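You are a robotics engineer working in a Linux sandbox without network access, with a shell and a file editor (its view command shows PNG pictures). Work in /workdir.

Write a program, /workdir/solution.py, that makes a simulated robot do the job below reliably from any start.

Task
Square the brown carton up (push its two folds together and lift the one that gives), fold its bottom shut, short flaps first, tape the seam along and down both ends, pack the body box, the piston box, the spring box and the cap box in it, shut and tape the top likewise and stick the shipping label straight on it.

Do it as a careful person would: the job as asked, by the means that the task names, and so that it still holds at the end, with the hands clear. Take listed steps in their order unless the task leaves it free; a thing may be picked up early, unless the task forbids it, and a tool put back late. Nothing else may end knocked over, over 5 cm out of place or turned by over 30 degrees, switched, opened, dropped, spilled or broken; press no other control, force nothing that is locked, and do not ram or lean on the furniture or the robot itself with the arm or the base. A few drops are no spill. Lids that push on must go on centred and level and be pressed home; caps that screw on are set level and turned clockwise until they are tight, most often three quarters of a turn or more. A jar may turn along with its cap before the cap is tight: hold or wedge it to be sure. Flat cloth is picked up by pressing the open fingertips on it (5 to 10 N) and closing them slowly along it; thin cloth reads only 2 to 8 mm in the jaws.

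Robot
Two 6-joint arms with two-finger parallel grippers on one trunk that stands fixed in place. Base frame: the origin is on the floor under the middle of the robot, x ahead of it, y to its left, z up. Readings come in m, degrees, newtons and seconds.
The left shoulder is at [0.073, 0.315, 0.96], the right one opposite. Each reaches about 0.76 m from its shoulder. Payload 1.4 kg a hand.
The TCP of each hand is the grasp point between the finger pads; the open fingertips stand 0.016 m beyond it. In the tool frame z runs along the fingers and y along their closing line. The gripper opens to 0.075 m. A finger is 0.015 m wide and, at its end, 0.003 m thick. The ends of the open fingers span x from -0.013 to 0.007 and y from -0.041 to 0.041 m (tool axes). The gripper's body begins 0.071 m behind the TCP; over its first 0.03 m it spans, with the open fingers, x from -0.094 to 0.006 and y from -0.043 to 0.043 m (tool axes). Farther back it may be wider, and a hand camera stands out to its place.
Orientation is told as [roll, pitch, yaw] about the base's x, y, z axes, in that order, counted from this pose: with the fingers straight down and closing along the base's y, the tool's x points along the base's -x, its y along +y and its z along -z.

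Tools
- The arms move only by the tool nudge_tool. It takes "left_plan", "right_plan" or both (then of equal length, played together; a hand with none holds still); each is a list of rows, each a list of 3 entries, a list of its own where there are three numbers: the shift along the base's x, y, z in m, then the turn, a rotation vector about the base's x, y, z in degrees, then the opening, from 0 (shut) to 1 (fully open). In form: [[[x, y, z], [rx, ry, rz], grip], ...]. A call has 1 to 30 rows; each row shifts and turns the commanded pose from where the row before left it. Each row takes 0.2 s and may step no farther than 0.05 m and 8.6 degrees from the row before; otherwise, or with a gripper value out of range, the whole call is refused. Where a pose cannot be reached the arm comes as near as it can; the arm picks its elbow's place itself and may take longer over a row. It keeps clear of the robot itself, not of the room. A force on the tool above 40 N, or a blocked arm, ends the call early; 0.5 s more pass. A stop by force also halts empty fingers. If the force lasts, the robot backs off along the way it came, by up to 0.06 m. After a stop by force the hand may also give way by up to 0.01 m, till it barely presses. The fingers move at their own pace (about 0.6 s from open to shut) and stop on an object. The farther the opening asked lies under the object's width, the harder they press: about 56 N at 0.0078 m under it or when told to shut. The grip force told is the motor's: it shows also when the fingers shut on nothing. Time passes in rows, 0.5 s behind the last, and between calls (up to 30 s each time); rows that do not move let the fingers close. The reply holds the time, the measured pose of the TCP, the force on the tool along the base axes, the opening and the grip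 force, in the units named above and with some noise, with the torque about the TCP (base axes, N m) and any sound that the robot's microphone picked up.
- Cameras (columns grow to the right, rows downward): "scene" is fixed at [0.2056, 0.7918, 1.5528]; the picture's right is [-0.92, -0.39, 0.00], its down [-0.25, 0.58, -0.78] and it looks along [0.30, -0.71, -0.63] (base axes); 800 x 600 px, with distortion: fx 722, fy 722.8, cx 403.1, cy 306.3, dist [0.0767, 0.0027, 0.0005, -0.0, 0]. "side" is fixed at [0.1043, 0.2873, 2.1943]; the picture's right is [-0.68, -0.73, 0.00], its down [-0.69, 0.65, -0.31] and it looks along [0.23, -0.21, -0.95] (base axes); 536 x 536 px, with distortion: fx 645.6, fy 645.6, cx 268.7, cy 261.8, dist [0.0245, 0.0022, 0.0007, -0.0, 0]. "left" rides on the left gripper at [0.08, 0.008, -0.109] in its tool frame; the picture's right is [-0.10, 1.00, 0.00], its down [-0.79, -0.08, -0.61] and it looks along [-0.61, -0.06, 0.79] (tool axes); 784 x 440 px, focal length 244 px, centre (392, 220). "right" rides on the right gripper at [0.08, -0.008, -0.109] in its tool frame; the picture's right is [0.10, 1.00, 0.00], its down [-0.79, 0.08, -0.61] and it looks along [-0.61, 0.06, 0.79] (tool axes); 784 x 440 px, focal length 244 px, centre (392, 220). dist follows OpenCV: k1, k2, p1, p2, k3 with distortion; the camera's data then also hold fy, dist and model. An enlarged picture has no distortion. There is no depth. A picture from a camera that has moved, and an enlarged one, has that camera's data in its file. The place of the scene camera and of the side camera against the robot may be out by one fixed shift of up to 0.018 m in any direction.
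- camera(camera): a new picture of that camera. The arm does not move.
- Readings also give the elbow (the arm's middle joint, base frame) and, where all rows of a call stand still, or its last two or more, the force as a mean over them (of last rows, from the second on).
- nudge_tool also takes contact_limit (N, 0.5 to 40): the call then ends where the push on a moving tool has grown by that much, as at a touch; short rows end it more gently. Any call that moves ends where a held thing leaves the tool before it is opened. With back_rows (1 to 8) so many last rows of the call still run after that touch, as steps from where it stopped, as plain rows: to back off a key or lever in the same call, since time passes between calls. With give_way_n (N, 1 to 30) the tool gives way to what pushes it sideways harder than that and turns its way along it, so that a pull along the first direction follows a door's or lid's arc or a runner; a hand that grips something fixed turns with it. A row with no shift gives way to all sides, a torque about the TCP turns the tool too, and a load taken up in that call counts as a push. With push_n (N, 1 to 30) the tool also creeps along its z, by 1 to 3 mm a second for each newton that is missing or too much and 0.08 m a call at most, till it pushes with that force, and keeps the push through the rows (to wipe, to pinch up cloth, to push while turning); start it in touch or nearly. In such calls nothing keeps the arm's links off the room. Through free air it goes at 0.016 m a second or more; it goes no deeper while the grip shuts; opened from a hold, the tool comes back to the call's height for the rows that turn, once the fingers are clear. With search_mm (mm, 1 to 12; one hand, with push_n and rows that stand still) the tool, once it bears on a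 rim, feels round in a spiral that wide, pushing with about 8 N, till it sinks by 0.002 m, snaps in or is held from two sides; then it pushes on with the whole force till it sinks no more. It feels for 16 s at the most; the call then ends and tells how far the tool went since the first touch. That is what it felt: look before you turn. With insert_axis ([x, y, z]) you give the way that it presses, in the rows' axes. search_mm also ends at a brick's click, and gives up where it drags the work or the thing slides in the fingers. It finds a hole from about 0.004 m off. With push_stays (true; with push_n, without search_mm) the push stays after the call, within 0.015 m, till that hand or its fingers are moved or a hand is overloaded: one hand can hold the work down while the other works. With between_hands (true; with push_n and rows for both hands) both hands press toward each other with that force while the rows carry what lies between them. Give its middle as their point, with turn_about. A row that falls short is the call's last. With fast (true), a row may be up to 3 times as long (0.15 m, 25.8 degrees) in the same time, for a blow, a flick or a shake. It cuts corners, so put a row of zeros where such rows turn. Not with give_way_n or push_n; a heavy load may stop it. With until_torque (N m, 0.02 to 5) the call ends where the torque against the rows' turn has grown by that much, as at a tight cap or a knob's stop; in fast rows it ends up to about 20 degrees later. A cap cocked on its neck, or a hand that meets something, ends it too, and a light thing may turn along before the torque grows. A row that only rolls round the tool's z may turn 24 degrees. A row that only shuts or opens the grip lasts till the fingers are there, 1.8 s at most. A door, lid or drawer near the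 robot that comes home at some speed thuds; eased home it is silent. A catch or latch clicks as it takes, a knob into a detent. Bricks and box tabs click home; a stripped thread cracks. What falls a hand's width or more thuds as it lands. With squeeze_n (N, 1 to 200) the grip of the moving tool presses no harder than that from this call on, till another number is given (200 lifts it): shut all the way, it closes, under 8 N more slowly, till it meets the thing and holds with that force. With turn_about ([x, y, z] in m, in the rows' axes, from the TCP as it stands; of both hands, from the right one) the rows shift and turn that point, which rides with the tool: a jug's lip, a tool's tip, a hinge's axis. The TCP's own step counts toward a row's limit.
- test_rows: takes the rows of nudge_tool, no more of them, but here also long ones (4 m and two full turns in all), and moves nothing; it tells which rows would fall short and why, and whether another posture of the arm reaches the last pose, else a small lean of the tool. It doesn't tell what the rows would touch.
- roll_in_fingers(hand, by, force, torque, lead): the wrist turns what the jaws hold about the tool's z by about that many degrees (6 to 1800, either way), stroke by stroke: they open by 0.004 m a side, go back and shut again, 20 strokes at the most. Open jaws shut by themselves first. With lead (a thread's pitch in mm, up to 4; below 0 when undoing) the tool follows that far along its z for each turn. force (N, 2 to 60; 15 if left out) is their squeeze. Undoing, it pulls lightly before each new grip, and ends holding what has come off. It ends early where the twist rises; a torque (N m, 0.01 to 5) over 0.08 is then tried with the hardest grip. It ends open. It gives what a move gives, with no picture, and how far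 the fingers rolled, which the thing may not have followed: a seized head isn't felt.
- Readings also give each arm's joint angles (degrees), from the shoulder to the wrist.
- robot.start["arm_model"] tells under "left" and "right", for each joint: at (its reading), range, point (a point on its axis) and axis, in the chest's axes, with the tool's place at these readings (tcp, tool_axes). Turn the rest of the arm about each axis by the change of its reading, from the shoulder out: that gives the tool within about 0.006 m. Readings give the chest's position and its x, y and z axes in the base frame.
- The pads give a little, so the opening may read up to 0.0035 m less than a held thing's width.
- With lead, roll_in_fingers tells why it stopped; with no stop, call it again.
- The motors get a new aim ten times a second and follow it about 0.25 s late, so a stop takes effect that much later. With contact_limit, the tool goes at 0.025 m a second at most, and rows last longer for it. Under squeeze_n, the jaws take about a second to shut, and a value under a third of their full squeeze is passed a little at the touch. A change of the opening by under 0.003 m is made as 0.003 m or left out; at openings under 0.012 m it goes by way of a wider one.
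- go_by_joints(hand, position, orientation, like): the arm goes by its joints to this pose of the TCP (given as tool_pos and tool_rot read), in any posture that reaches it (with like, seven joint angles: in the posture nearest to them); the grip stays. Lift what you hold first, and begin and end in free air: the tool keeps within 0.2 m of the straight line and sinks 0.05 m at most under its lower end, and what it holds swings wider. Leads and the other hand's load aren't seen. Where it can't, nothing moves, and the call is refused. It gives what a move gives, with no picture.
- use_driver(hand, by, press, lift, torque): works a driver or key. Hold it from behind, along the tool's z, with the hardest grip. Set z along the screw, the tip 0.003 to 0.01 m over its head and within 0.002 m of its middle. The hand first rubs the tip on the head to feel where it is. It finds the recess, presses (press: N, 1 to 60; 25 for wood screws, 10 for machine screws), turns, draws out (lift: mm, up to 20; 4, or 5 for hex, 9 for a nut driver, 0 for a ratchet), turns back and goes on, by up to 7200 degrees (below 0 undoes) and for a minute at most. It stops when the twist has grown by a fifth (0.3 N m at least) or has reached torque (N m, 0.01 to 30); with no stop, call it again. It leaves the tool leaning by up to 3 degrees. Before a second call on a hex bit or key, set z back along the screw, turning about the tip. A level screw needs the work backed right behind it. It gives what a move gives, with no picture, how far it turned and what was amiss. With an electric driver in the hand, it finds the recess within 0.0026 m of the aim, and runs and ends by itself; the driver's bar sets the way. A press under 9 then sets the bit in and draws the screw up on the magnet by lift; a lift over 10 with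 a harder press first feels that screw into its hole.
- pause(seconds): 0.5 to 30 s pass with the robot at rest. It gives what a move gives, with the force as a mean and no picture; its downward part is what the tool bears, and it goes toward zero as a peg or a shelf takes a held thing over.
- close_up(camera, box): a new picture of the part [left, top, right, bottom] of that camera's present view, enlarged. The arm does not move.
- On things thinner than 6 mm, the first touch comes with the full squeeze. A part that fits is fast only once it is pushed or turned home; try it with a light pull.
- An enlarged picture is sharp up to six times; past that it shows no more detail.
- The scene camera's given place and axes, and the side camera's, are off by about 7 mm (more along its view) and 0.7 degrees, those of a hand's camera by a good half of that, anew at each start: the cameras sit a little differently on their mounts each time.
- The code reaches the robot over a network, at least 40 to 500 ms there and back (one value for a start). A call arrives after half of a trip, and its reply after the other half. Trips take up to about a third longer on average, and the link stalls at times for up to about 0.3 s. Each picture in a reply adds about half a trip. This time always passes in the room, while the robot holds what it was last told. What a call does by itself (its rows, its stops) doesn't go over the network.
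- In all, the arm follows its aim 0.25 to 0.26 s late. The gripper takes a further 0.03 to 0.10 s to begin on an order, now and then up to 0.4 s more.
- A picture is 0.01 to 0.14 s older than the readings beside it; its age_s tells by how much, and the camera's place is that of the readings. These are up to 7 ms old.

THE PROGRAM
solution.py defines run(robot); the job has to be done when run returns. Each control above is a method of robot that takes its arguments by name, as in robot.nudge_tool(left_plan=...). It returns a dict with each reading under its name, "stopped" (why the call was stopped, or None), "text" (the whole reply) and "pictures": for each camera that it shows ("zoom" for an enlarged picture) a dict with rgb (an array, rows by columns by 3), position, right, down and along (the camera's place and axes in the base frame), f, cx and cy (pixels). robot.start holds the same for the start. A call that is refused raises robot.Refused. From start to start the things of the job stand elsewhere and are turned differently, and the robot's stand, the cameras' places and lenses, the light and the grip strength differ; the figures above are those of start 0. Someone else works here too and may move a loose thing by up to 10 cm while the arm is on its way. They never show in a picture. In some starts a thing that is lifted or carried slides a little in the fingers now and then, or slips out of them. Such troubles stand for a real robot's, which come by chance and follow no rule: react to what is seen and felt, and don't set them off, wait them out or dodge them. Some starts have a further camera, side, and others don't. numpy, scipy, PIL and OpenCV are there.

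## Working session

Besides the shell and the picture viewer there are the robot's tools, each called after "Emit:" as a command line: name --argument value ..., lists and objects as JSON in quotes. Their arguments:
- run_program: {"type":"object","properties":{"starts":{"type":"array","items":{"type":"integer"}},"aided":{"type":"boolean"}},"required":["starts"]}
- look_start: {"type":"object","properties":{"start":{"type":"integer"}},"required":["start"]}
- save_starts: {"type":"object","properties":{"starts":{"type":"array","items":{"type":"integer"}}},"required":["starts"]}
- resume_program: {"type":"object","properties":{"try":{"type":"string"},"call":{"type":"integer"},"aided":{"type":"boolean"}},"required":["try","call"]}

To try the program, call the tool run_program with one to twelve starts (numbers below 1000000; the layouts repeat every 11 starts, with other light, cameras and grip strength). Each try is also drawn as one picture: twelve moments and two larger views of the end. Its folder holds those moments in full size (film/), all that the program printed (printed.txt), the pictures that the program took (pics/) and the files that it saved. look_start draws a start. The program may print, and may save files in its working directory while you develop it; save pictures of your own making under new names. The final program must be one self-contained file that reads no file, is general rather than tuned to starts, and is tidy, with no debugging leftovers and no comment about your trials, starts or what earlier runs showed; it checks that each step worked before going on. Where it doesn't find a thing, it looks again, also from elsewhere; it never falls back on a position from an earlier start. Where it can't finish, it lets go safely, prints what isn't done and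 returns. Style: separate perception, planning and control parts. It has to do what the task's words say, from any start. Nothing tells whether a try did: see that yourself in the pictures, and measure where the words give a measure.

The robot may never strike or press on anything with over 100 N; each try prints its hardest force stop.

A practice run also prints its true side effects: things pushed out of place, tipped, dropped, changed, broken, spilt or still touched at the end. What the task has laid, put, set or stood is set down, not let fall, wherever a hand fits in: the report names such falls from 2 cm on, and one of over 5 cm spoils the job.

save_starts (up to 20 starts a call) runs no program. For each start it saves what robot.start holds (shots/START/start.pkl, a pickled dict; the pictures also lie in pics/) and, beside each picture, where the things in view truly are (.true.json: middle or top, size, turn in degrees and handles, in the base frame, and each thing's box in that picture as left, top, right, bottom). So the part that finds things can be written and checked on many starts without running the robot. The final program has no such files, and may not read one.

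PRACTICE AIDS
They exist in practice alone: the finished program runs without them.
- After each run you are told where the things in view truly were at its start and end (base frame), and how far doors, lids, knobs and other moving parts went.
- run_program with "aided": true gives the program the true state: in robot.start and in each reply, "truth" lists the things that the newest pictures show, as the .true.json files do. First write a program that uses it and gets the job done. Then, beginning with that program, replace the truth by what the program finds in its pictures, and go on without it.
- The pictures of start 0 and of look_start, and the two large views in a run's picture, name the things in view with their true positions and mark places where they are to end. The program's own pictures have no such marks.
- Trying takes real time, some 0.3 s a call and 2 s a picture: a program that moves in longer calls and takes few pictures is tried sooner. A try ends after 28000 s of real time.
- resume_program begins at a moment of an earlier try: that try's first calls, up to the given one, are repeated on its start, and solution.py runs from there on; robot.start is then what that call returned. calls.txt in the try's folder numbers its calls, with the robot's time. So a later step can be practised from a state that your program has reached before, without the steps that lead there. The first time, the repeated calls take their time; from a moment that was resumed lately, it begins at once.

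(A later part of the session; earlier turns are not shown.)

```bash
cd /workdir; cat src/control.py; cat exp/m1.py; cat src/dev.py
```

```text
# ---------------------------------------------------------------------------
# Control
# ---------------------------------------------------------------------------

JOINT_DRAG = np.array([0.22, 0.9, 0.45, 0.45, 0.58, 0.42])
NO_FORCE = np.zeros(3)
MAX_GIVE, HIDDEN_GIVE = 0.105, 0.0007


class Failed(Exception):
    """A step of the job did not work."""


class Arms:
    """Moves the two soft arms, aiming off so that they stand where wanted and push as wanted."""

    def __init__(self, robot):
        self.robot = robot
        self.reading = robot.start
        self.offset = {hand: np.zeros(9) for hand in SIDE}
        self.order = {hand: self._told(hand) for hand in SIDE}
        self.goal = {hand: (self.pose(hand), NO_FORCE) for hand in SIDE}
        self.drag = {hand: np.zeros(6) for hand in SIDE}
        self.trim = {hand: np.zeros(6) for hand in SIDE}
        self.grip = {hand: min(1.0, self.width(hand) / FULL_OPENING) for hand in SIDE}
        self.point = {hand: FINGERTIP for hand in SIDE}
        self.load = {hand: None for hand in SIDE}
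        self.held = {hand: None for hand in SIDE}
        self.astray = set()
        self.sounds = ''

    def _told(self, hand):
        return Pose(self.reading[hand + '_tool_pos'], from_rpy(self.reading[hand + '_tool_rot']))

    def joints(self, hand):
        return true_joints(hand, self._told(hand), self.offset[hand])

    def pose(self, hand):
        return forward(hand, self.joints(hand))

    def tip(self, hand):
        return self.pose(hand) * self.point[hand]

    def touch(self, hand):
        """Where the tip of a pushing hand is: the links give a little, which the readings do not show."""
        return self.tip(hand) - HIDDEN_GIVE * self.goal[hand][1]

    def width(self, hand):
        return self.reading[hand + '_width']

    def force(self, hand):
        return np.array(self.reading[hand + '_force'], float)

    def heard(self, sound):
        """Whether there was this sound since the last time of asking."""
        sounds, self.sounds = self.sounds, ''
        return sound in sounds

    def idle(self):
        """The hands that neither hold nor push anything."""
        return [hand for hand in SIDE if not self.goal[hand][1].any() and self.held[hand] is None and self.load[hand] is None]

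    def shape(self, hand):
        return hand_spheres(self.width(hand), self.held[hand])

    def spheres(self, hand):
        return arm_spheres(hand, self.joints(hand), self.shape(hand))

    def _aimed(self, hand, q, step, force):
        """The order under which the arm, arriving by this step, stands at q and pushes with this force."""
        self.drag[hand] = np.clip(self.drag[hand] + step / 0.15, -1, 1)
        slope = jacobian(hand, q, self.point[hand])[:3]
        torque = slope.T @ force
        torque *= MAX_GIVE / max(MAX_GIVE, np.linalg.norm(slope @ (torque / JOINT_STIFFNESS)))
        if self.load[hand] is not None:
            middle, weight = self.load[hand]
            torque = torque + jacobian(hand, q, middle)[2] * weight
        GIVE.append((hand, np.degrees(torque / JOINT_STIFFNESS), step, np.linalg.norm(jacobian(hand, q, np.zeros(3))[:3] @ (torque / JOINT_STIFFNESS))))  #DEV
        return told_pose(hand, q + np.degrees(torque / JOINT_STIFFNESS) + JOINT_DRAG * self.drag[hand] + self.trim[hand], self.offset[hand])

    def _play(self, ways, grips, hold, stride=0.049, **options):
        """Run lists of (joint angles, force), one for each moving hand. Gives the reason if they did not run to the end."""
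        orders = {hand: [] for hand in ways}
        for hand, way in ways.items():
            last = inverse(hand, self.goal[hand][0])[0]
            for q, force in way:
                orders[hand].append(self._aimed(hand, q, q - last, force))
                last = q
            self.goal[hand] = (forward(hand, last), way[-1][1])
            self.grip[hand] = grips.get(hand, self.grip[hand])
        plans = {hand: [] for hand in ways}
        for k in range(len(next(iter(orders.values())))):
            gaps = [self.order[hand].gap(orders[hand][k]) for hand in ways]
            n = max(1, *(math.ceil(max(distance, angle / 172) / stride) for distance, angle in gaps))
            for hand in ways:
                a, b = self.order[hand], orders[hand][k]
                row = [((b.p - a.p) / n).tolist(), (rotvec(b.R @ a.R.T) / n).tolist(), float(self.grip[hand])]
                plans[hand] += [row] * n
                self.order[hand] = b
        for hand in ways:
            plans[hand] += [[[0.0] * 3, [0.0] * 3, float(self.grip[hand])]] * hold
        for k in range(0, len(next(iter(plans.values()))), 30):
            self.reading = self.robot.nudge_tool(**{hand + '_plan': plans[hand][k:k + 30] for hand in ways}, **options)
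            self.sounds += ''.join(line for line in self.reading['text'].splitlines() if line.startswith('heard'))
            short = 'out of reach' in self.reading['text']
            if self.reading['stopped'] or short:
                for hand in ways:
                    self.order[hand], self.goal[hand] = self._told(hand), (self.pose(hand), NO_FORCE)
                self.astray |= set(ways) if short else set()
                trace(self, ways)  #DEV
                return self.reading['stopped'] or 'out of reach'
        trace(self, ways)  #DEV

    def move(self, left=None, right=None, grips=None, step=0.03, turn=6.0, hold=1, **options):
        """Go in straight lines through poses, or (pose, force) pairs; two hands keep in step."""
        grips = grips or {}
        keys = {hand: [key if isinstance(key, tuple) else (key, NO_FORCE) for key in (way if isinstance(way, list) else [way])]
                for hand, way in (('left', left), ('right', right)) if way is not None}
        count = max([len(way) for way in keys.values()] + [1])
        for hand in grips:
            keys.setdefault(hand, [self.goal[hand]])
        keys = {hand: [self.goal[hand]] + way + way[-1:] * (count - len(way)) for hand, way in keys.items()}
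        ways = {hand: [] for hand in keys}
        for k in range(count):
            legs = {hand: way[k:k + 2] for hand, way in keys.items()}
            n = max(1, *(math.ceil(max(*(np.array(a.gap(b)) / (step, turn)), np.linalg.norm(g - f) / 2.5) - 1e-6)
                         for (a, f), (b, g) in legs.values()))
            for hand, ((a, f), (b, g)) in legs.items():
                ways[hand] += [(inverse(hand, a.toward(b, s))[0], f + s * (g - f)) for s in np.arange(1, n + 1) / n]
        self._follow(ways, grips, hold, **options)

    def _follow(self, ways, grips, hold, **options):
        """Run these ways. After a harmless stop, go on once more, slowly, from where the arms have got to."""
        stop = self._play(ways, grips, hold, **options)
        if stop and 'force' not in stop and not ('held thing' in stop and any(self.load.values())):
            reached = np.argmin(sum(np.abs([q - self.joints(hand) for q, _ in way]).max(axis=1) for hand, way in ways.items()))
            stop = self._play({hand: way[reached:] for hand, way in ways.items()}, grips, hold, **{**options, 'stride': 0.012})
        if stop and stop != 'out of reach':
            raise Failed('an arm was stopped')

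    def steer(self, keys, extra, spare):
        """Go to each hand's (pose, expected force), pushing with `extra` besides, and correct that by the miss, up to `spare`."""
        self.move(**{hand: (pose, force + extra.get(hand, NO_FORCE)) for hand, (pose, force) in keys.items()}, hold=0)
        for hand, (pose, _) in keys.items():
            slope = jacobian(hand, self.joints(hand), self.point[hand])[:3]
            give = slope / JOINT_STIFFNESS @ slope.T + 0.001 * np.eye(3)
            force = extra.get(hand, NO_FORCE) + 0.7 * np.linalg.solve(give, pose * self.point[hand] - self.tip(hand))
            extra[hand] = force * spare / max(spare, np.linalg.norm(force))

    def push(self, hold=1, **forces):
        """Push with these forces from where the hands stand."""
        self.move(**{hand: (self.pose(hand), force) for hand, force in forces.items()}, hold=hold)

    def feel_down(self, *hands, reach=0.024, drift=NO_FORCE):
        """Lower hands in small steps till each meets something. Gives the heights at which they stand then."""
        free, going = {hand: self.force(hand)[2] for hand in hands}, list(hands)
        for _ in range(round(reach / 0.002)):
            self.move(**{hand: self.goal[hand][0].shifted(0.002 * (drift - Z)) for hand in going}, step=0.001, hold=0)
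            going = [hand for hand in going if self.force(hand)[2] < max(free[hand], 0) + 4 and self.pose(hand).p[2] < self.goal[hand][0].p[2] + 0.007]
            if DRY: going = [hand for hand in going if self.tip(hand)[2] > TABLE_Z + 0.001]  #DEV
            if not going:
                return [self.tip(hand)[2] for hand in hands]
        raise Failed('a hand met nothing')

    def settle(self, *hands, within=0.0015):
        """Correct the aim of hands in free air till they stand where they were sent."""
        for _ in range(3):
            errors = {hand: inverse(hand, self.goal[hand][0])[0] - self.joints(hand) for hand in hands
                      if np.linalg.norm(self.goal[hand][0] * self.point[hand] - self.tip(hand)) > within}
            if not errors:
                return
            for hand, error in errors.items():
                onward = error * self.drag[hand] > 0.05
                self.trim[hand] = np.clip(self.trim[hand] + np.where(onward, error, 0), -1.5, 1.5)
                self.drag[hand] = np.where(np.abs(error) > 0.1, np.sign(error), self.drag[hand])
            self.move(**{hand: self.goal[hand] for hand in errors}, hold=0, stride=0.012)

    def set_grip(self, hold=3, **grips):
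        self.move(grips=grips, hold=hold)

    def wait(self, seconds):
        self.reading = self.robot.pause(seconds=seconds)

    def travel(self, room, left=None, right=None, grips=None):
        """Go through free air to these poses, round the room's blocks and each other."""
        grips = grips or {}
        goals = {hand: pose for hand, pose in (('left', left), ('right', right)) if pose is not None}
        for hand in self.astray & set(goals):
            told = self._told(hand)
            self.reading = self.robot.go_by_joints(hand=hand, position=told.p.tolist(), orientation=to_rpy(told.R).tolist())
            self.order[hand] = told
            self.astray.discard(hand)
        for hand in goals:
            self.trim[hand] = np.zeros(6)
        shapes = {hand: hand_spheres(max(self.width(hand), FULL_OPENING * grips.get(hand, 0)), self.held[hand]) for hand in SIDE}
        options = []
        for turns in itertools.permutations(goals):
            spheres, ways, gap = {hand: self.spheres(hand) for hand in SIDE}, {}, 1.0
            for hand in turns:
                ways[hand], least = route(hand, self.pose(hand), goals[hand], room, shapes[hand], spheres[OTHER[hand]])
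                spheres[hand], gap = arm_spheres(hand, ways[hand][-1], shapes[hand]), min(gap, least)
            options.append((gap, ways))
            if gap > 0.012:
                break
        gap, ways = max(options, key=lambda option: option[0])
        if gap < 0.012: log('   !! route gap', round(gap, 3), list(ways))  #DEV
        ends = [arm_spheres(hand, ways[hand][-1], shapes[hand]) if hand in ways else self.spheres(hand) for hand in SIDE]
        if min(gap, clearance(*ends)) < -0.01:
            raise Failed('there is no free way for the arms')
        count = max(len(way) for way in ways.values())
        together = {hand: way + way[-1:] * (count - len(way)) for hand, way in ways.items()}
        legs = [{hand: way} for hand, way in ways.items()]
        if len(ways) == 2 and all(clearance(arm_spheres('left', a, shapes['left']), arm_spheres('right', b, shapes['right'])) > 0.05
                                  for a, b in zip(together['left'], together['right'])):
            legs = [together]
        shutting = {hand: grip for hand, grip in grips.items() if grip < self.grip[hand]}
        opening = {hand: grip for hand, grip in grips.items() if hand not in shutting}
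        for leg in legs:
            if self._play({hand: [(q, NO_FORCE) for q in way] for hand, way in leg.items()}, opening, 1):
                raise Failed('an arm was stopped on its way')
        if shutting:
            self.move(grips=shutting, hold=2)

    def picture(self, camera, box=None):
        reply = self.robot.camera(camera=camera) if box is None else self.robot.close_up(camera=camera, box=[int(v) for v in box])
        seen(self, reply)  #DEV
        return reply['pictures'][camera if box is None else 'zoom']
CP = []
def begin(robot, resume=None):
    robot = Counted(robot)
    if resume:
        arms = Arms(robot); P = restore(*resume, arms)['packer']; P.arms = P.eyes.arms = arms; P.eyes.world = P.world; _CAMS['all'] = P.eyes.cameras.fixed
    else:
        P = Packer(robot); arms = P.arms
    WORLD.append(P.world)
    def cp(name):
        checkpoint(name, arms, {'packer': P})
    CP[:] = [cp]
    return P, arms, P.world, cp
def peek(P, hand, target, eye, name, radius=0.09):
    arms = P.arms
    arms.travel(P.world.room(), **{hand: plan_look(P.world.room(), hand, target, eye, arms.shape(hand))})
    _CAMS[hand] = arms.picture(hand); zoom(arms, hand, target, radius, name)
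def peek_tape(P):
    rim = rim_of(P.world.carton)[0]
    peek(P, 'left', rim * vec(0.11, 0, -0.02), rim * vec(0.22, -0.10, 0.08), 'near')
    peek(P, 'left', rim * vec(-0.11, 0, -0.02), rim * vec(-0.19, -0.14, 0.08), 'far')
def job(robot, resume=None, first=0, last=None):
    go(begin(robot, resume)[0], first, last)
def go(P, first=0, last=None):
    names = [name for name, _ in P.steps()]
    try:
        for name, step in P.steps()[names.index(first) if first else 0:names.index(last) + 1 if last else None]:
            t = time.process_time(); step(); CP[0](name); log('   cpu', time.process_time() - t)
    except (Failed, AssertionError) as e:
        log('!! FAILED', _N[0], e)
    except Exception:
        import traceback; log('!! FAILED', _N[0], traceback.format_exc())
if DRY:
    exec(open('/workdir/src/keys.py').read())
    def _survey(P):
        n = which(P.arms.robot); w = P.world; L = _LAYOUT[n % 11]; G = pickle.load(open('/workdir/tmp/worlds.pkl', 'rb'))
        for k, name in NAMES.items():
            w.note(k, Pose(*G[n % 11][k]) if n % 11 in G else Pose(L[name]['centre'], rot(Z, L[name]['yaw'])))
        w.edge, w.gun_home = w.tray.p[0] - 0.16, w.gun; P.arms.travel(UNKNOWN_ROOM, **REST)
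    def _follow(E, name, *states, views=None):
        if states and E.world.opening < 5: E.world.opening = states[0][1]
        if E.world.opening == 88: E.world.opening = 90
        return True
    Packer.survey, Eyes.follow = _survey, _follow
    Packer.look_label = Packer.watch = lambda *a: None
    spy = lambda arms: None
    Eyes.patch = lambda *a: np.ones((4, 4), bool)

# ---- development helpers ----
from PIL import Image
import pickle, time, sys, os
np.set_printoptions(precision=3, suppress=True, linewidth=170)
_LOG = open('log.txt', 'w')
T = {}; FRESH = {}; GAUGE = [None]
DRY = os.getcwd().endswith('dry')
_N = [0]
def log(*a):
    print(*[round(x, 3) if isinstance(x, float) else x for x in a], file=_LOG, flush=True)
def truth(r):
    for D in (T, FRESH): D.update({t['name'].replace('brown carton ', ''): t for t in r.get('truth') or []})
class Counted:
    def __init__(self, robot, n=0):
        self._r = robot; self.start = robot.start; self.Refused = robot.Refused; _N[0] = n; truth(robot.start)
    def __getattr__(self, name):
        def call(**kw):
            r = getattr(self._r, name)(**kw); _N[0] += 1; truth(r); return r
        return call
def angles():
    t = T
    if 'brown carton' in t:
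        log('      ', ' '.join('%s=%.0f' % (''.join(w[0] for w in n.replace('back', 'k').split()[:2]), t[n]['now']) for n in sorted(t, key=lambda n: n.split()[1:2]) if 'now' in t[n] and (abs(t[n]['now']) > 1.5) and n not in ('back wall', 'right wall')), '|', *[t['brown carton'][k] for k in ('centre', 'yaw', 'tilt')])
QUIET = [False]; WORLD = []; GIVE = []
def trace(arms, ways):
    r = arms.reading
    f = lambda v, k=1: ' '.join('%.0f' % (k * x) for x in v)
    out = []
    for h, way in ways.items():
        P, W = arms.pose(h), forward(h, way[-1][0])
        out.append('%s %s e %s/%s F %s w%.0f' % (h[0].upper(), f(P.p, 1000), f(P.p - W.p, 1000), f(rotvec(P.R @ W.R.T)), f(r[h + '_force']), 1000 * r[h + '_width']))
        g = max([x for x in GIVE if x[0] == h], key=lambda x: np.abs(x[1] + 1.25 * x[2]).max(), default=None)
        if g and np.abs(g[1]).max() > 8: out[-1] += ' g%d:%.0f%+.0f,%.0f' % (np.abs(g[1] + 1.25 * g[2]).argmax() + 1, g[1][np.abs(g[1] + 1.25 * g[2]).argmax()], 1.25 * g[2][np.abs(g[1] + 1.25 * g[2]).argmax()], 1000 * g[3])
        m = min(inverse(h, forward(h, q))[1] for q, _ in way)
        if m < 2: log('   !! margin', _N[0], h, round(m, 1), way[-1][0].round())
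    GIVE.clear()
    if not QUIET[0]: log(_N[0], sys._getframe(3).f_code.co_name[:8], 't%.0f' % r['clock'], ' | '.join(out))
    extra = [l[:150] for l in r['text'].split('\n') if l and not l.startswith(('left_', 'right_', 'chest', 'clock', 'left joints', 'right joints', 'stops so far'))]
    if extra or r['stopped']:
        log('   !! STOP' if r['stopped'] else '   !', _N[0], (r['stopped'] or '')[:110], extra)
    n = len(next(iter(ways.values())))
    c = min(clearance(*[arm_spheres(h, ways[h][i][0] if h in ways else arms.joints(h), arms.shape(h)) for h in SIDE]) for i in range(n))
    if WORLD and WORLD[0].edge and sys._getframe(3).f_code.co_name not in ('steer', 'bend', 'push', 'lift_fold', 'pinch', 'carry_by_flap', 'fold_long_flaps', 'fold_short_flaps'):
        room = WORLD[0].room()
        for h, way in ways.items():
            g = min(room.gap(arm_spheres(h, q, arms.shape(h))[7:FINGERS.start]) for q, _ in way[-1:] + way[::3])
            if g < 0: log('   !! body', _N[0], sys._getframe(3).f_code.co_name, h, round(g, 3))
    if c < 0.02: log('   !! arms', _N[0], round(c, 3))
def seen(arms, reply):
    pass
_CAMS = {}
def project(pic, pts):
    d = np.atleast_2d(pts) - pic['position']; z = d @ pic['along']
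    return np.c_[pic['cx'] + pic['f'] * (d @ pic['right']) / z, pic['cy'] + pic['f'] * (d @ pic['down']) / z]
def keep(arms, pic, name):
    Image.fromarray(pic['rgb']).save(name + '.png')
    pickle.dump({'pic': {k: v for k, v in pic.items() if k != 'rgb'}, 'state': {k: v for k, v in arms.reading.items() if k not in ('pictures', 'truth')}, 'truth': dict(T)}, open(name + '.pkl', 'wb'))
def shot(arms, cam, name):
    pic = arms.picture(cam); keep(arms, pic, name); return pic
def zoom(arms, cam, point, radius, name):
    if cam not in _CAMS:
        _CAMS[cam] = (arms.robot.start.get('pictures') or {}).get(cam) or arms.picture(cam)
    pic = _CAMS[cam]
    u, v = project(pic, point)[0]
    s = radius * pic['f'] / np.linalg.norm(point - pic['position'])
    H, W = pic['rgb'].shape[:2]
    sx, sy = min(s * W / H, W / 2), min(s, H / 2)
    u, v = np.clip(u, sx, W - sx), np.clip(v, sy, H - sy)
    keep(arms, arms.picture(cam, [u - sx, v - sy, u + sx, v + sy]), name)
def _pack(v):
    if isinstance(v, Pose): return ('Pose', v.p, v.R)
    if isinstance(v, dict): return {k: _pack(x) for k, x in v.items()}
    if isinstance(v, (tuple, list)): return type(v)(_pack(x) for x in v)
    if type(v).__module__ not in ('builtins', 'numpy') and hasattr(v, '__dict__'): return ('Obj', type(v).__name__, _pack({k: x for k, x in vars(v).items() if k not in ('arms', 'matches', 'frames') and (k != 'world' or type(v).__name__ == 'Packer')}))
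    return v
def _unpack(v):
    if isinstance(v, tuple) and len(v) == 3 and isinstance(v[0], str) and v[0] == 'Pose': return Pose(v[1], v[2])
    if isinstance(v, tuple) and len(v) == 3 and isinstance(v[0], str) and v[0] == 'Obj':
        o = object.__new__(globals()[v[1]]); vars(o).update(_unpack(v[2])); return o
    if isinstance(v, dict): return {k: _unpack(x) for k, x in v.items()}
    if isinstance(v, (tuple, list)): return type(v)(_unpack(x) for x in v)
    return v
def checkpoint(name, arms, state):
    log('== checkpoint', name, 'call', _N[0])
    pickle.dump(_pack({'n': _N[0], 'arms': {k: v for k, v in vars(arms).items() if k not in ('robot', 'reading')}, 'state': state, 'gauge': GAUGE[0], 'T': dict(T)}), open('cp_%s.pkl' % name, 'wb'))
def restore(run, name, arms):
    S = _unpack(pickle.load(open(('/workdir/runs/%s/cp_%s.pkl' if 'start' in run else '/workdir/tmp/%s/cp_%s.pkl') % (run, name), 'rb')))
    GAUGE[0] = S['gauge']; vars(arms).update(S['arms']); _N[0] = S['n']
    if os.getcwd().endswith('dry'):
        arms.robot._r.P = dict(arms.order); arms.reading = arms.robot._r.reply()
    for k, v in S['T'].items(): T.setdefault(k, v)
    return S['state']

NAMES = {'carton': 'brown carton', 'gun': 'red tape gun', 'label': 'shipping label', 'tray': 'grey goods tray', **{k: k for k in GOODS}}
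def gauge(P):
    things = P.world.things(); use = [k for k in things if NAMES[k] in T]
    if not use: return
    a = np.array([things[k].p for k in use]); b = np.array([T[NAMES[k]]['centre'] for k in use]); b[:, 2] = a[:, 2]
    u, _, v = np.linalg.svd((b - b.mean(0))[:, :2].T @ (a - a.mean(0))[:, :2]); R = np.eye(3); R[:2, :2] = u @ v
    G = GAUGE[0] = Pose(b.mean(0) - R @ a.mean(0), R)
    log('   gauge', (1000 * (G * vec(.45, 0, 0) - (.45, 0, 0))).round(1), heading(R[:, 0]), dict(zip(use, (1000 * (G * a - b))[:, :2].round().tolist())), P.arms.offset)
def true_carton(F):
    opening = F['left wall']['now'] if 'left wall' in F else 180 - F['back wall']['now'] if 'back wall' in F else T.get('left wall', {'now': 2})['now']
    flaps = {(w, e): T[n]['now'] for w, e in FLAPS for n in ['%s %s flap' % (w, 'top' if e > 0 else 'bottom')] if n in T}
    a, b = [], []
    for k, box in carton_boxes(Pose(), opening, flaps).items():
        name = 'brown carton' if k == 'front' else k + ' wall' if isinstance(k, str) else '%s %s flap' % (k[0], 'top' if k[1] > 0 else 'bottom')
        if name in F: a.append(box.frame.p); b.append(F[name]['centre'])
    if len(a) < 3: return None, opening, flaps
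    a, b = np.array(a), np.array(b)
    u, _, v = np.linalg.svd((b - b.mean(0)).T @ (a - a.mean(0))); R = u @ np.diag([1, 1, np.linalg.det(u @ v)]) @ v
    return (GAUGE[0] or Pose()).inv() * Pose(b.mean(0) - R @ a.mean(0), R), opening, flaps
def flap_text(flaps, seen=None):
    return ' '.join('%s%s=%.0f%s' % (w.replace('back', 'k')[0], 'bt'[e > 0], v, '' if seen is None else '/%.0f' % seen.get((w, e), 0)) for (w, e), v in sorted(flaps.items(), key=lambda i: i[0][::-1]) if (abs(v) > 1.5 if seen is None else abs(v - seen.get((w, e), 0)) > 4))
def spy(arms):
    FRESH.clear(); arms.picture('side' if 'side' in _CAMS.setdefault('all', list(arms.robot.start.get('pictures') or ['side'])) else 'scene')
    if FRESH:
        C, opening, flaps = true_carton(FRESH)
        if C: log('   spy', C * BODY_MIDDLE, 'x', C.R[:, 0].round(2), 'y', C.R[:, 1].round(2), 'open %.0f' % opening, flap_text(flaps))
def judge(eyes, name, views, states, fits):
    support, pose, opening, flaps = max(fits, key=lambda f: f[0]); f = lambda v: ' '.join('%.1f' % x for x in v)
    mid = BODY_MIDDLE if name == 'carton' and opening > 50 else vec(0, 0, 0)
    text = '%s (%s) at %s h%.0f from prior %s %.1f' % ('/'.join('%.2f' % x[0] for x in fits), ''.join(v.camera[:2] for v in views), (pose * mid).round(3), heading(pose.R[:, np.abs(pose.R[2]).argmin() if name != 'carton' else 0 if abs(pose.R[2, 0]) < .7 else 1]), (1000 * (pose * mid - states[0][0] * mid))[:2].round(), states[0][0].gap(pose)[1])
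    C = None
    if name == 'carton' and FRESH:
        C, o, F = true_carton(FRESH); text += ' open %.0f/%.0f %s' % (o, opening, flap_text(F, flaps))
    elif NAMES[name] in FRESH:
        t = FRESH[NAMES[name]]; C = (GAUGE[0] or Pose()).inv() * Pose(t['centre'], rot(Z, t['yaw'])); text += ' tilt %s' % t['tilt']
        if name in GOODS and C.gap(pose)[1] > 90: C = C * Pose(R=rot(Z, 180))
    if C:
        e, r = 1000 * (pose * mid - C * mid), rotvec(pose.R @ C.R.T); text += ' ERR %s | %s' % (f(e), f(r))
        if np.linalg.norm(e) > 5 or np.linalg.norm(r) > 3.5: text += ' !!'
    log('   see', _N[0], name, text)
    pickle.dump(_pack({'name': name, 'states': states, 'world': eyes.world, 'true': C, 'truth': dict(FRESH), 'views': [(v.camera, v.call, v.pose, v.spheres, v.white) for v in views]}), open('see_%04d.pkl' % _N[0], 'wb'))
```

```bash
cd /workdir; sed -n 1,420p src/steps.py
```

```text
# ---------------------------------------------------------------------------
# Control: the steps of the job
# ---------------------------------------------------------------------------

GUN_WEIGHT, CARTON_WEIGHT, GOODS_WEIGHT = 4.0, 1.0, 1.0
SPRING_BACK, HOLDS = 56.0, 3
# For each end that is to come up: how the carton best lies before, as its heading, and the leeway in x, y and that heading.
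HANDY = {-1: (30, (-0.03, 0.01), (-0.06, -0.02), (-12, 15)), 1: (-42, (0, 0.08), (-0.05, 0.06), (-8, 10))}


class Packer:
    def __init__(self, robot):
        self.arms, self.world = Arms(robot), World()
        self.eyes = Eyes(self.arms, self.world)
        self.stand = self.taping_grasp = self.gun_in_hand = self.seam_hold = self.patch = None
        self.taken = None  # the thing in a hand: its name, where it lay and how it is held
        self.maybe = []  # further states (pose, opening, flaps) that a mishap may have left the carton in

    # Mishaps

    def attempt(self, step, *args, tries=3):
        """Do a step; after a mishap, let go and do it again."""
        for left in reversed(range(tries)):
            self.maybe = []
            try:
                return step(*args)
            except Failed as trouble:
                if not left:
                    raise
                print('Trying again:', trouble)
                log('!! RETRY', _N[0], step.__name__, trouble)  #DEV
                self.let_go()

    def let_go(self):
        """Take the hands off the work, put back what they hold, and see how the carton stands."""
        arms, world = self.arms, self.world
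        arms.point, stopped_at = dict.fromkeys(SIDE, FINGERTIP), {hand: arms.pose(hand) for hand in SIDE}
        for hand in SIDE:
            if arms.held[hand] is None or arms.width(hand) < 0.01:
                arms.held[hand] = arms.load[hand] = None
        arms.move(**stopped_at)
        arms.set_grip(**{hand: max(arms.grip[hand], 0.3) if hand in arms.idle() else 0 for hand in SIDE})
        self.withdraw(**{hand: 0.02 * Z - 0.04 * arms.pose(hand).R[:, 2] if hand in arms.idle() else 0.05 * Z for hand in SIDE})
        self.eyes.follow('carton', *self.maybe)
        arms.travel(world.room(), **{hand: REST[hand] for hand in arms.idle()})
        if self.taken:
            self.put_back(stopped_at, *self.taken)
        self.find('carton', *self.maybe)

    def put_back(self, stopped_at, name, place, grasp):
        """Return a thing to where it lay, or see where it is if it has left the hand."""
        arms, hand = self.arms, 'right' if name == 'gun' else 'left'
        if arms.held[hand] is None:
            self.taken = None
            below = stopped_at[hand] * grasp.inv()
            self.world.note(name, Pose((*below.p[:2], place.p[2]), rot(Z, heading(below.R[:, 0]))))
            self.find(name, (place, self.world.opening, self.world.flaps))
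        elif name == 'gun':
            self.put_gun(place)
        else:
            self.return_goods(name, place, grasp)
        arms.travel(self.world.room(), **REST)

    # Looking and getting about

    def survey(self):
        """Find all things, and tune the cameras and the arms to each other on them."""
        arms, eyes, views = self.arms, self.eyes, []
        for lookout in LOOKOUTS:
            arms.travel(UNKNOWN_ROOM, **lookout)
            views += eyes.take(*eyes.cameras.fixed, *SIDE)
            missing = eyes.discover(views)
            if not missing:
                break
        else:
            raise Failed('the %s is not to be seen' % missing[0])
        world = self.world
        arms.travel(world.room(), **REST)
        for hand in SIDE:
            for pose in plan_survey(world, hand, arms.joints(hand), 12):
                arms.travel(world.room(), **{hand: pose})
                views += eyes.take(hand)
            arms.travel(world.room(), **{hand: REST[hand]})
        if not eyes.calibrate(views):
            raise Failed('the pictures do not agree')
        gauge(self)  #DEV

    def find(self, name, *states):
        """See where a thing is; where it does not show, look again from elsewhere."""
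        arms, world = self.arms, self.world
        if self.eyes.follow(name, *states):
            return
        idle, target = arms.idle(), world.things()[name].p
        arms.travel(world.room(), **{hand: REST[hand] for hand in idle})
        if self.eyes.follow(name, *states):
            return
        for hand in idle:
            arms.travel(world.room(), **{hand: plan_look(world.room(), hand, target, target + (-0.14, 0.2 * SIDE[hand], 0.27), arms.shape(hand))})
            found = self.eyes.follow(name, *states)
            arms.travel(world.room(), **{hand: REST[hand]})
            if found:
                return
        raise Failed('the %s is not to be seen' % name)

    def close_in(self, name, go, within=0.005):
        """Plan and go near a thing by `go`, and anew if it is then seen elsewhere. Gives what `go` gives."""
        for _ in range(4):
            before, plan = self.world.things()[name], go()
            goals = dict(self.arms.goal)
            self.find(name)
            distance, angle = before.gap(self.world.things()[name])
            if distance + 0.001 * angle < within and all(goals[hand] is self.arms.goal[hand] for hand in SIDE):
                return plan
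            log('   ! moved', name, distance, angle)  #DEV
        raise Failed('the %s does not stay in place' % name)

    def approach(self, grips, **goals):
        """Travel to free poses near the given ones; each goal is a pose and the way to stand off from it."""
        room = self.world.room()
        self.arms.travel(room, **{hand: standing_off(room, hand, *goal, hand_spheres(grips[hand] * FULL_OPENING)) for hand, goal in goals.items()},
                         grips=grips)

    def withdraw(self, **shifts):
        """Take the hands off the work, each about this way."""
        arms, room = self.arms, self.world.room()
        arms.move(**{hand: standing_off(room, hand, arms.goal[hand][0], shift, arms.shape(hand)) for hand, shift in shifts.items()}, step=0.02)

    # The tape gun

    def take_gun(self, grasp):
        arms, world = self.arms, self.world
        self.close_in('gun', lambda: arms.travel(world.room(), right=(world.gun * grasp).shifted(0.075 * Z), grips={'right': GUN_GRIP}), 0.012)
        hand = world.gun * grasp
        arms.move(right=[hand.shifted(0.05 * Z), hand], step=0.02)
        arms.settle('right', within=0.003)
        arms.set_grip(right=0)
        if not 0.014 < arms.width('right') < 0.03:
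            raise Failed('the tape gun is not in the hand')
        self.gun_in_hand = arms.pose('right').inv() * world.gun
        arms.held['right'] = placed(self.gun_in_hand, GUN_SPHERES)
        arms.load['right'] = self.gun_in_hand.p, GUN_WEIGHT
        self.taken, world.gun = ('gun', world.gun, grasp), None
        arms.move(right=[arms.pose('right').shifted(0.02 * Z), hand.shifted(0.085 * Z)], step=0.015)

    def put_gun(self, pose):
        arms, world = self.arms, self.world
        hand = pose * self.gun_in_hand.inv()
        arms.travel(world.room(), right=hand.shifted(0.085 * Z))
        arms.move(right=hand.shifted(0.012 * Z), step=0.02)
        arms.settle('right', within=0.004)
        arms.load['right'] = self.gun_in_hand.p, 0.0
        arms.move(right=hand, step=0.005)
        arms.load['right'] = arms.held['right'] = self.taken = None
        world.gun = pose
        arms.set_grip(right=GUN_GRIP)
        arms.move(right=hand.shifted(0.075 * Z))
        self.find('gun')

    def move_gun(self, grasp, place):
        self.take_gun(grasp)
        self.put_gun(place)

    def turn_gun_round(self):
        """Leave the gun at its stand, where the hand can take it the way round that taping needs."""
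        world = self.world

        def go():
            world.gun_home = world.gun
            self.stand, self.taping_grasp = plan_gun_stand(world)
            place, grasp = plan_gun_turn(world, self.taping_grasp)
            self.arms.travel(world.room(), REST['left'], (world.gun * grasp).shifted(0.075 * Z), {'left': 0, 'right': GUN_GRIP})
            return grasp, place

        self.attempt(self.move_gun, *self.close_in('gun', go, 0.015))
        self.attempt(self.move_gun, self.taping_grasp, self.stand)

    def put_gun_back(self):
        world = self.world
        place, grasp = plan_gun_turn(world, self.taping_grasp)
        self.arms.travel(world.room(), left=REST['left'])
        self.attempt(self.move_gun, self.taping_grasp, place)
        self.attempt(self.move_gun, grasp, world.gun_home)

    # Squaring the carton up

    def drag_blank(self, goal):
        arms, world = self.arms, self.world

        def go():
            plan = Dragging.plan(world, goal)
            arms.travel(world.room(), **{hand: plan.hand(hand, 0, 0.05) for hand in SIDE}, grips={'left': 0, 'right': 0})
            return plan

        plan = self.close_in('carton', go, 0.01)
        arms.move(**{hand: [plan.hand(hand, 0, 0.005), (plan.hand(hand, 0), -5 * Z)] for hand in SIDE}, step=0.015)
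        shares = np.linspace(0, 1, 9)
        ways = {hand: [plan.hand(hand, share) for share in shares] for hand in SIDE}
        arms.move(**{hand: [(b, -5 * Z + 2.2 * (b.p - a.p) / (a.gap(b)[0] + 1e-4)) for a, b in zip(way, way[1:])]
                     for hand, way in ways.items()}, step=0.012)
        here = {hand: arms.pose(hand) for hand in SIDE}
        arms.move(**{hand: [(pose, -3 * Z), pose.shifted(0.05 * Z)] for hand, pose in here.items()})
        world.carton = goal
        self.find('carton')

    def place_blank(self):
        world = self.world
        self.find('carton')
        goal = plan_blank(world)
        for _ in range(4):
            distance, angle = (world.carton * Pose(BLANK_MIDDLE)).gap(goal * Pose(BLANK_MIDDLE))
            log('   blank off', distance, angle)  #DEV
            if distance < 0.009 and angle < 4:
                return
            self.drag_blank(goal)

    def lift_fold(self, plan, openings, pinned):
        """Lead the right-hand fold along its arc, pushed toward the other fold at first. The pinning hand leans out of the way."""
        def force(opening):
            radial = rot(Y, -opening) @ X
            return plan.carton.R @ (min(3.0, 0.5 + opening / 14) * cross(radial, Y) - np.interp(opening, (0, 25, 50, 100), (5, 4, 2, 0)) * radial)

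        def pin(opening):
            lean = np.interp(opening, (20, 32), (0, plan.lean - plan.first_lean))
            axes, along = rot(plan.carton.R[:, 0], lean) @ pinned.R, plan.carton.R[:, 0]
            return touching(pinned * FINGERTIP, axes), plan.pin_force(plan.first_lean + lean) - 0.5 * (force(opening) @ along) * along

        self.arms.point['right'] = OUTER_TIP
        self.arms.move([pin(opening) for opening in openings], [(plan.fold(opening), force(opening)) for opening in openings], step=0.01)
        self.arms.point['right'] = FINGERTIP

    def pin_blank(self, plan, table):
        """Slide the left fingertips over the lower flap's edge till they meet the upper flap, and press the lower one down."""
        arms, height = self.arms, 0.0068
        for _ in range(3):
            inward = plan.carton.R @ Y
            arms.move([arms.pose('left').shifted(0.016 * Z), plan.pin(-0.012, table + 0.02), plan.pin(-0.012, table + height)], step=0.006)
            arms.settle('left')
            arms.move(plan.pin(0.007, table + height), step=0.004)
            ledge = arms.feel_down('left', drift=0.8 * inward)[0] - TABLE_Z - table
            log('   ledge', ledge)  #DEV
            if 0.0018 < ledge < 0.0062 or DRY:
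                arms.move(left=(arms.pose('left'), plan.pin_force(plan.first_lean)))
                return arms.goal['left'][0]
            height += 0.0015 if ledge < 0.004 else -0.0015
            arms.move(left=arms.pose('left').shifted(0.004 * Z - 0.01 * inward))
            self.eyes.follow('carton')
            plan.carton = self.world.carton
        raise Failed('the finger does not find the lower flap')

    def open_blank(self):
        arms, world = self.arms, self.world
        beside = vec(0.014, 0, 0)

        def go():
            plan = Squaring.plan(world)
            arms.travel(world.room(), plan.pin(-0.025, 0.06), plan.fold(2, beside + 0.07 * Z), grips={'left': 0, 'right': 1})
            return plan

        plan = self.close_in('carton', go, 0.008)
        plan.carton = world.carton
        arms.move(plan.pin(-0.025, 0.011), plan.fold(2, beside + 0.012 * Z), step=0.015)
        arms.settle('left', 'right', within=0.003)
        arms.point['right'] = OUTER_TIP
        table, plan.floor = np.subtract(arms.feel_down('left', 'right'), TABLE_Z)
        arms.point['right'] = FINGERTIP
        log('   table', table, plan.floor)  #DEV
        arms.move(right=(plan.fold(2, beside), -Z))
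        pinned = self.pin_blank(plan, table)
        self.eyes.follow('carton')
        plan.carton = world.carton
        start = max(2.0, world.opening - 8)
        if start > 2:
            arms.move(right=[plan.fold(opening, beside) for opening in np.linspace(2, start, 4)], step=0.02)
        if start < 20:
            arms.move(right=(plan.fold(start), plan.carton.R @ vec(-5, 0, -1.5)), step=0.005)
            if arms.pose('right').gap(plan.fold(start))[0] > 0.02 and not DRY:
                raise Failed('the blank slides away')
            self.lift_fold(plan, np.linspace(start, 24, 5)[1:], pinned)
            if not self.eyes.follow('carton', (world.carton, 21, {})) or world.opening < 8:
                self.lift_fold(plan, [16, 8, 2], pinned)
                raise Failed('the carton did not open')
            start = 24
        self.over_bend(plan, start, pinned)

    def over_bend(self, plan, start, pinned):
        """Bend the walls well past square, as they spring back, till they stay square."""
        arms, world = self.arms, self.world
        for _ in range(3):
            self.lift_fold(plan, [start + 4, start + 8, *np.linspace(start + 8, 138, 9)[1:]], pinned)
            arms.wait(12)
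            arms.move(right=[plan.fold(opening) for opening in np.linspace(138, 90, 5)[1:]] + [plan.fold(85, (0.025, 0, 0.01))], step=0.02)
            world.opening, self.maybe = 88, [(world.carton, opening, {}) for opening in (65, 40, 15)]
            self.eyes.follow('carton', *self.maybe)
            if world.opening > 85 or world.carton.gap(plan.carton)[0] > 0.02:
                break
            start = world.opening - 10
        arms.push(left=-1 * Z)
        arms.move(arms.pose('left').shifted(0.03 * Z).backed(0.04), plan.fold(85, (0.04, 0, 0.05)))
        self.find('carton', *self.maybe)
        if world.opening < 82:
            raise Failed('the carton does not stay square')

    def square_up(self):
        if self.world.opening < 8:
            self.place_blank()
            self.mark('blank')  #DEV
        self.open_blank()

    # Turning the carton over

    def bring(self, x, y, seam, end):
        """Stand the carton here with this end up, if need be by way of other places."""
        world, goal = self.world, standing_pose(x, y, seam, end)
        kind = FlapCarrying if world.goods else FlapSliding
        anywhere = range(0, 360, 45), [(-0.03, 0.12), (-0.08, 0.08), (-30, 30)]
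        legs = []

        def go():
            plan, mark = kind.plan(world, goal, end)
            if mark < 0.25 and 'anywhere' not in legs:
                (plan, mark), leg = kind.plan(world, goal, end, *anywhere), 'anywhere'
                if mark < 0.15 and not world.standing() and 'slide' not in legs:
                    bearing, *slack = HANDY[end]
                    turn = rot(Z, bearing - heading(-end * world.carton.R[:, 1]))
                    handy = Pose(world.carton * BODY_MIDDLE, turn @ world.carton.R) * Pose(-BODY_MIDDLE)
                    slide, slide_mark = FlapSliding.plan(world, handy, end, (0,), slack)
                    if slide_mark > mark:
                        plan, leg = slide, 'slide'
            else:
                leg = 'direct'
            hand = plan.hand_name
            self.arms.travel(world.room(), **{OTHER[hand]: REST[OTHER[hand]], hand: plan.hand(0, 0, 0.055)}, grips={hand: FLAP_GRIP})
            return plan, leg

        while len(legs) < 5:
            plan, leg = self.close_in('carton', go, 0.007)
            self.carry_by_flap(plan)
            legs.append(leg)
            distance, angle = (world.carton * Pose(BODY_MIDDLE)).gap(plan.goal * Pose(BODY_MIDDLE))
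            if leg == 'direct' and distance < 0.025 and angle < 10:
                return
        raise Failed('the carton does not get to its place')

    def carry_by_flap(self, plan):
        arms, world, hand = self.arms, self.world, plan.hand_name
        arms.move(**{hand: plan.hand(0, 0)}, step=0.015)
        arms.settle(hand, within=0.002)
        arms.set_grip(**{hand: 0})
        log('   flap grip', arms.width(hand))  #DEV
        if not 0.001 < arms.width(hand) < 0.009 and not DRY:
            raise Failed('the flap is not in the hand')
        arms.load[hand], self.maybe = (plan.grasp.inv().p, CARTON_WEIGHT), [(pose, world.opening, world.flaps) for pose in (world.carton, plan.goal)]
        arms.move(**{hand: [plan.hand(share) for share in np.linspace(0, 1, 13)]}, step=0.02)
        arms.settle(hand, within=0.003)
        arms.load[hand] = None
        arms.move(**{hand: plan.hand(1, -0.001)}, step=0.008)
        arms.set_grip(**{hand: FLAP_GRIP})
        arms.move(**{hand: plan.hand(1, 0, 0.05)}, step=0.02)
        world.carton = plan.goal
        self.withdraw(**{hand: -0.025 * plan.hand(1, 0).R[:, 2]})
        self.find('carton', *self.maybe[:1])

    def tip_over(self):
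        """Lay the carton from its open end on to a short wall."""
        arms, world = self.arms, self.world

        def go():
            plan, _ = Tipping.plan(world)
            left, right, across = plan.hands(0)
            self.approach({'left': 1, 'right': 1}, left=(left, 0.015 * Z + 0.025 * across), right=(right, 0.015 * Z - 0.025 * across))
            return plan

        def pinch(stages, squeeze=8.0, **pace):
            hands = [plan.hands(*stage) for stage in stages]
            arms.move([(left, -squeeze * across) for left, _, across in hands], [(right, squeeze * across) for _, right, across in hands], **pace)

        plan = self.close_in('carton', go)
        left, right, across = plan.hands(0)
        arms.point = {'left': pad_of(left.R, -across), 'right': pad_of(right.R, across)}
        self.maybe = [(pose, world.opening, world.flaps) for pose in (world.carton, plan.body(90) * plan.carton)]
        pinch([(0, 0, 0.008)], 0, step=0.015)
        arms.settle('left', 'right', within=0.002)
        pinch([(0,)], 1.5, step=0.004)
        pinch([(0,)])
        arms.load = {hand: (arms.point[hand], CARTON_WEIGHT / 2) for hand in SIDE}
        for first, last, lift in ((0, 8, 0.0), (8, 30, 0.0), (30, plan.CREST, 0.002), (plan.CREST, 70, 0.002), (70, 90, 0.003)):
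            pinch([(tilt, lift) for tilt in np.linspace(first, last, 8)[1:]], step=0.01)
        arms.load = {hand: None for hand in SIDE}
        pinch([(90, -0.005)], step=0.004)
        pinch([(90, -0.003, 0), (90, 0, 0.012)], 0, step=0.008)
        arms.point = {hand: FINGERTIP for hand in SIDE}
        world.carton, across = plan.body(90) * plan.carton, plan.hands(90)[2]
        self.withdraw(left=0.015 * Z + 0.02 * across, right=0.015 * Z - 0.02 * across)
        self.find('carton', *self.maybe[:1])
        if world.standing():
            raise Failed('the carton did not tip over')

    # Folding

    def reach_flaps(self, kind, last, **radii):
        """Plan the folding of two flaps and bring the hands to them."""
        arms, world = self.arms, self.world

        def go():
            plan, _ = kind.plan(world, last)
            self.approach({hand: opening / FULL_OPENING for hand, opening in plan.OPENINGS.items()},
                          **{hand: (plan.hand(hand, plan.first[hand], 0.008, radii.get(hand)), 0.02 * plan.rim.R @ plan.way(hand)) for hand in SIDE})
            return plan

        plan = self.close_in('carton', go, 0.01)
        plan.rim = rim_of(world.carton)[0]
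        arms.move(**{hand: plan.hand(hand, plan.first[hand], 0.008, radii.get(hand)) for hand in SIDE}, step=0.012)
        arms.settle('left', 'right', within=0.003)
        return plan

    def bend(self, plan, hands, steady=None, fold=None):
        """Fold the flaps of these hands, always aiming a little beyond where they have got to.
        `steady` holds the pose and the force of the other hand if that stays; it takes up the push."""
```

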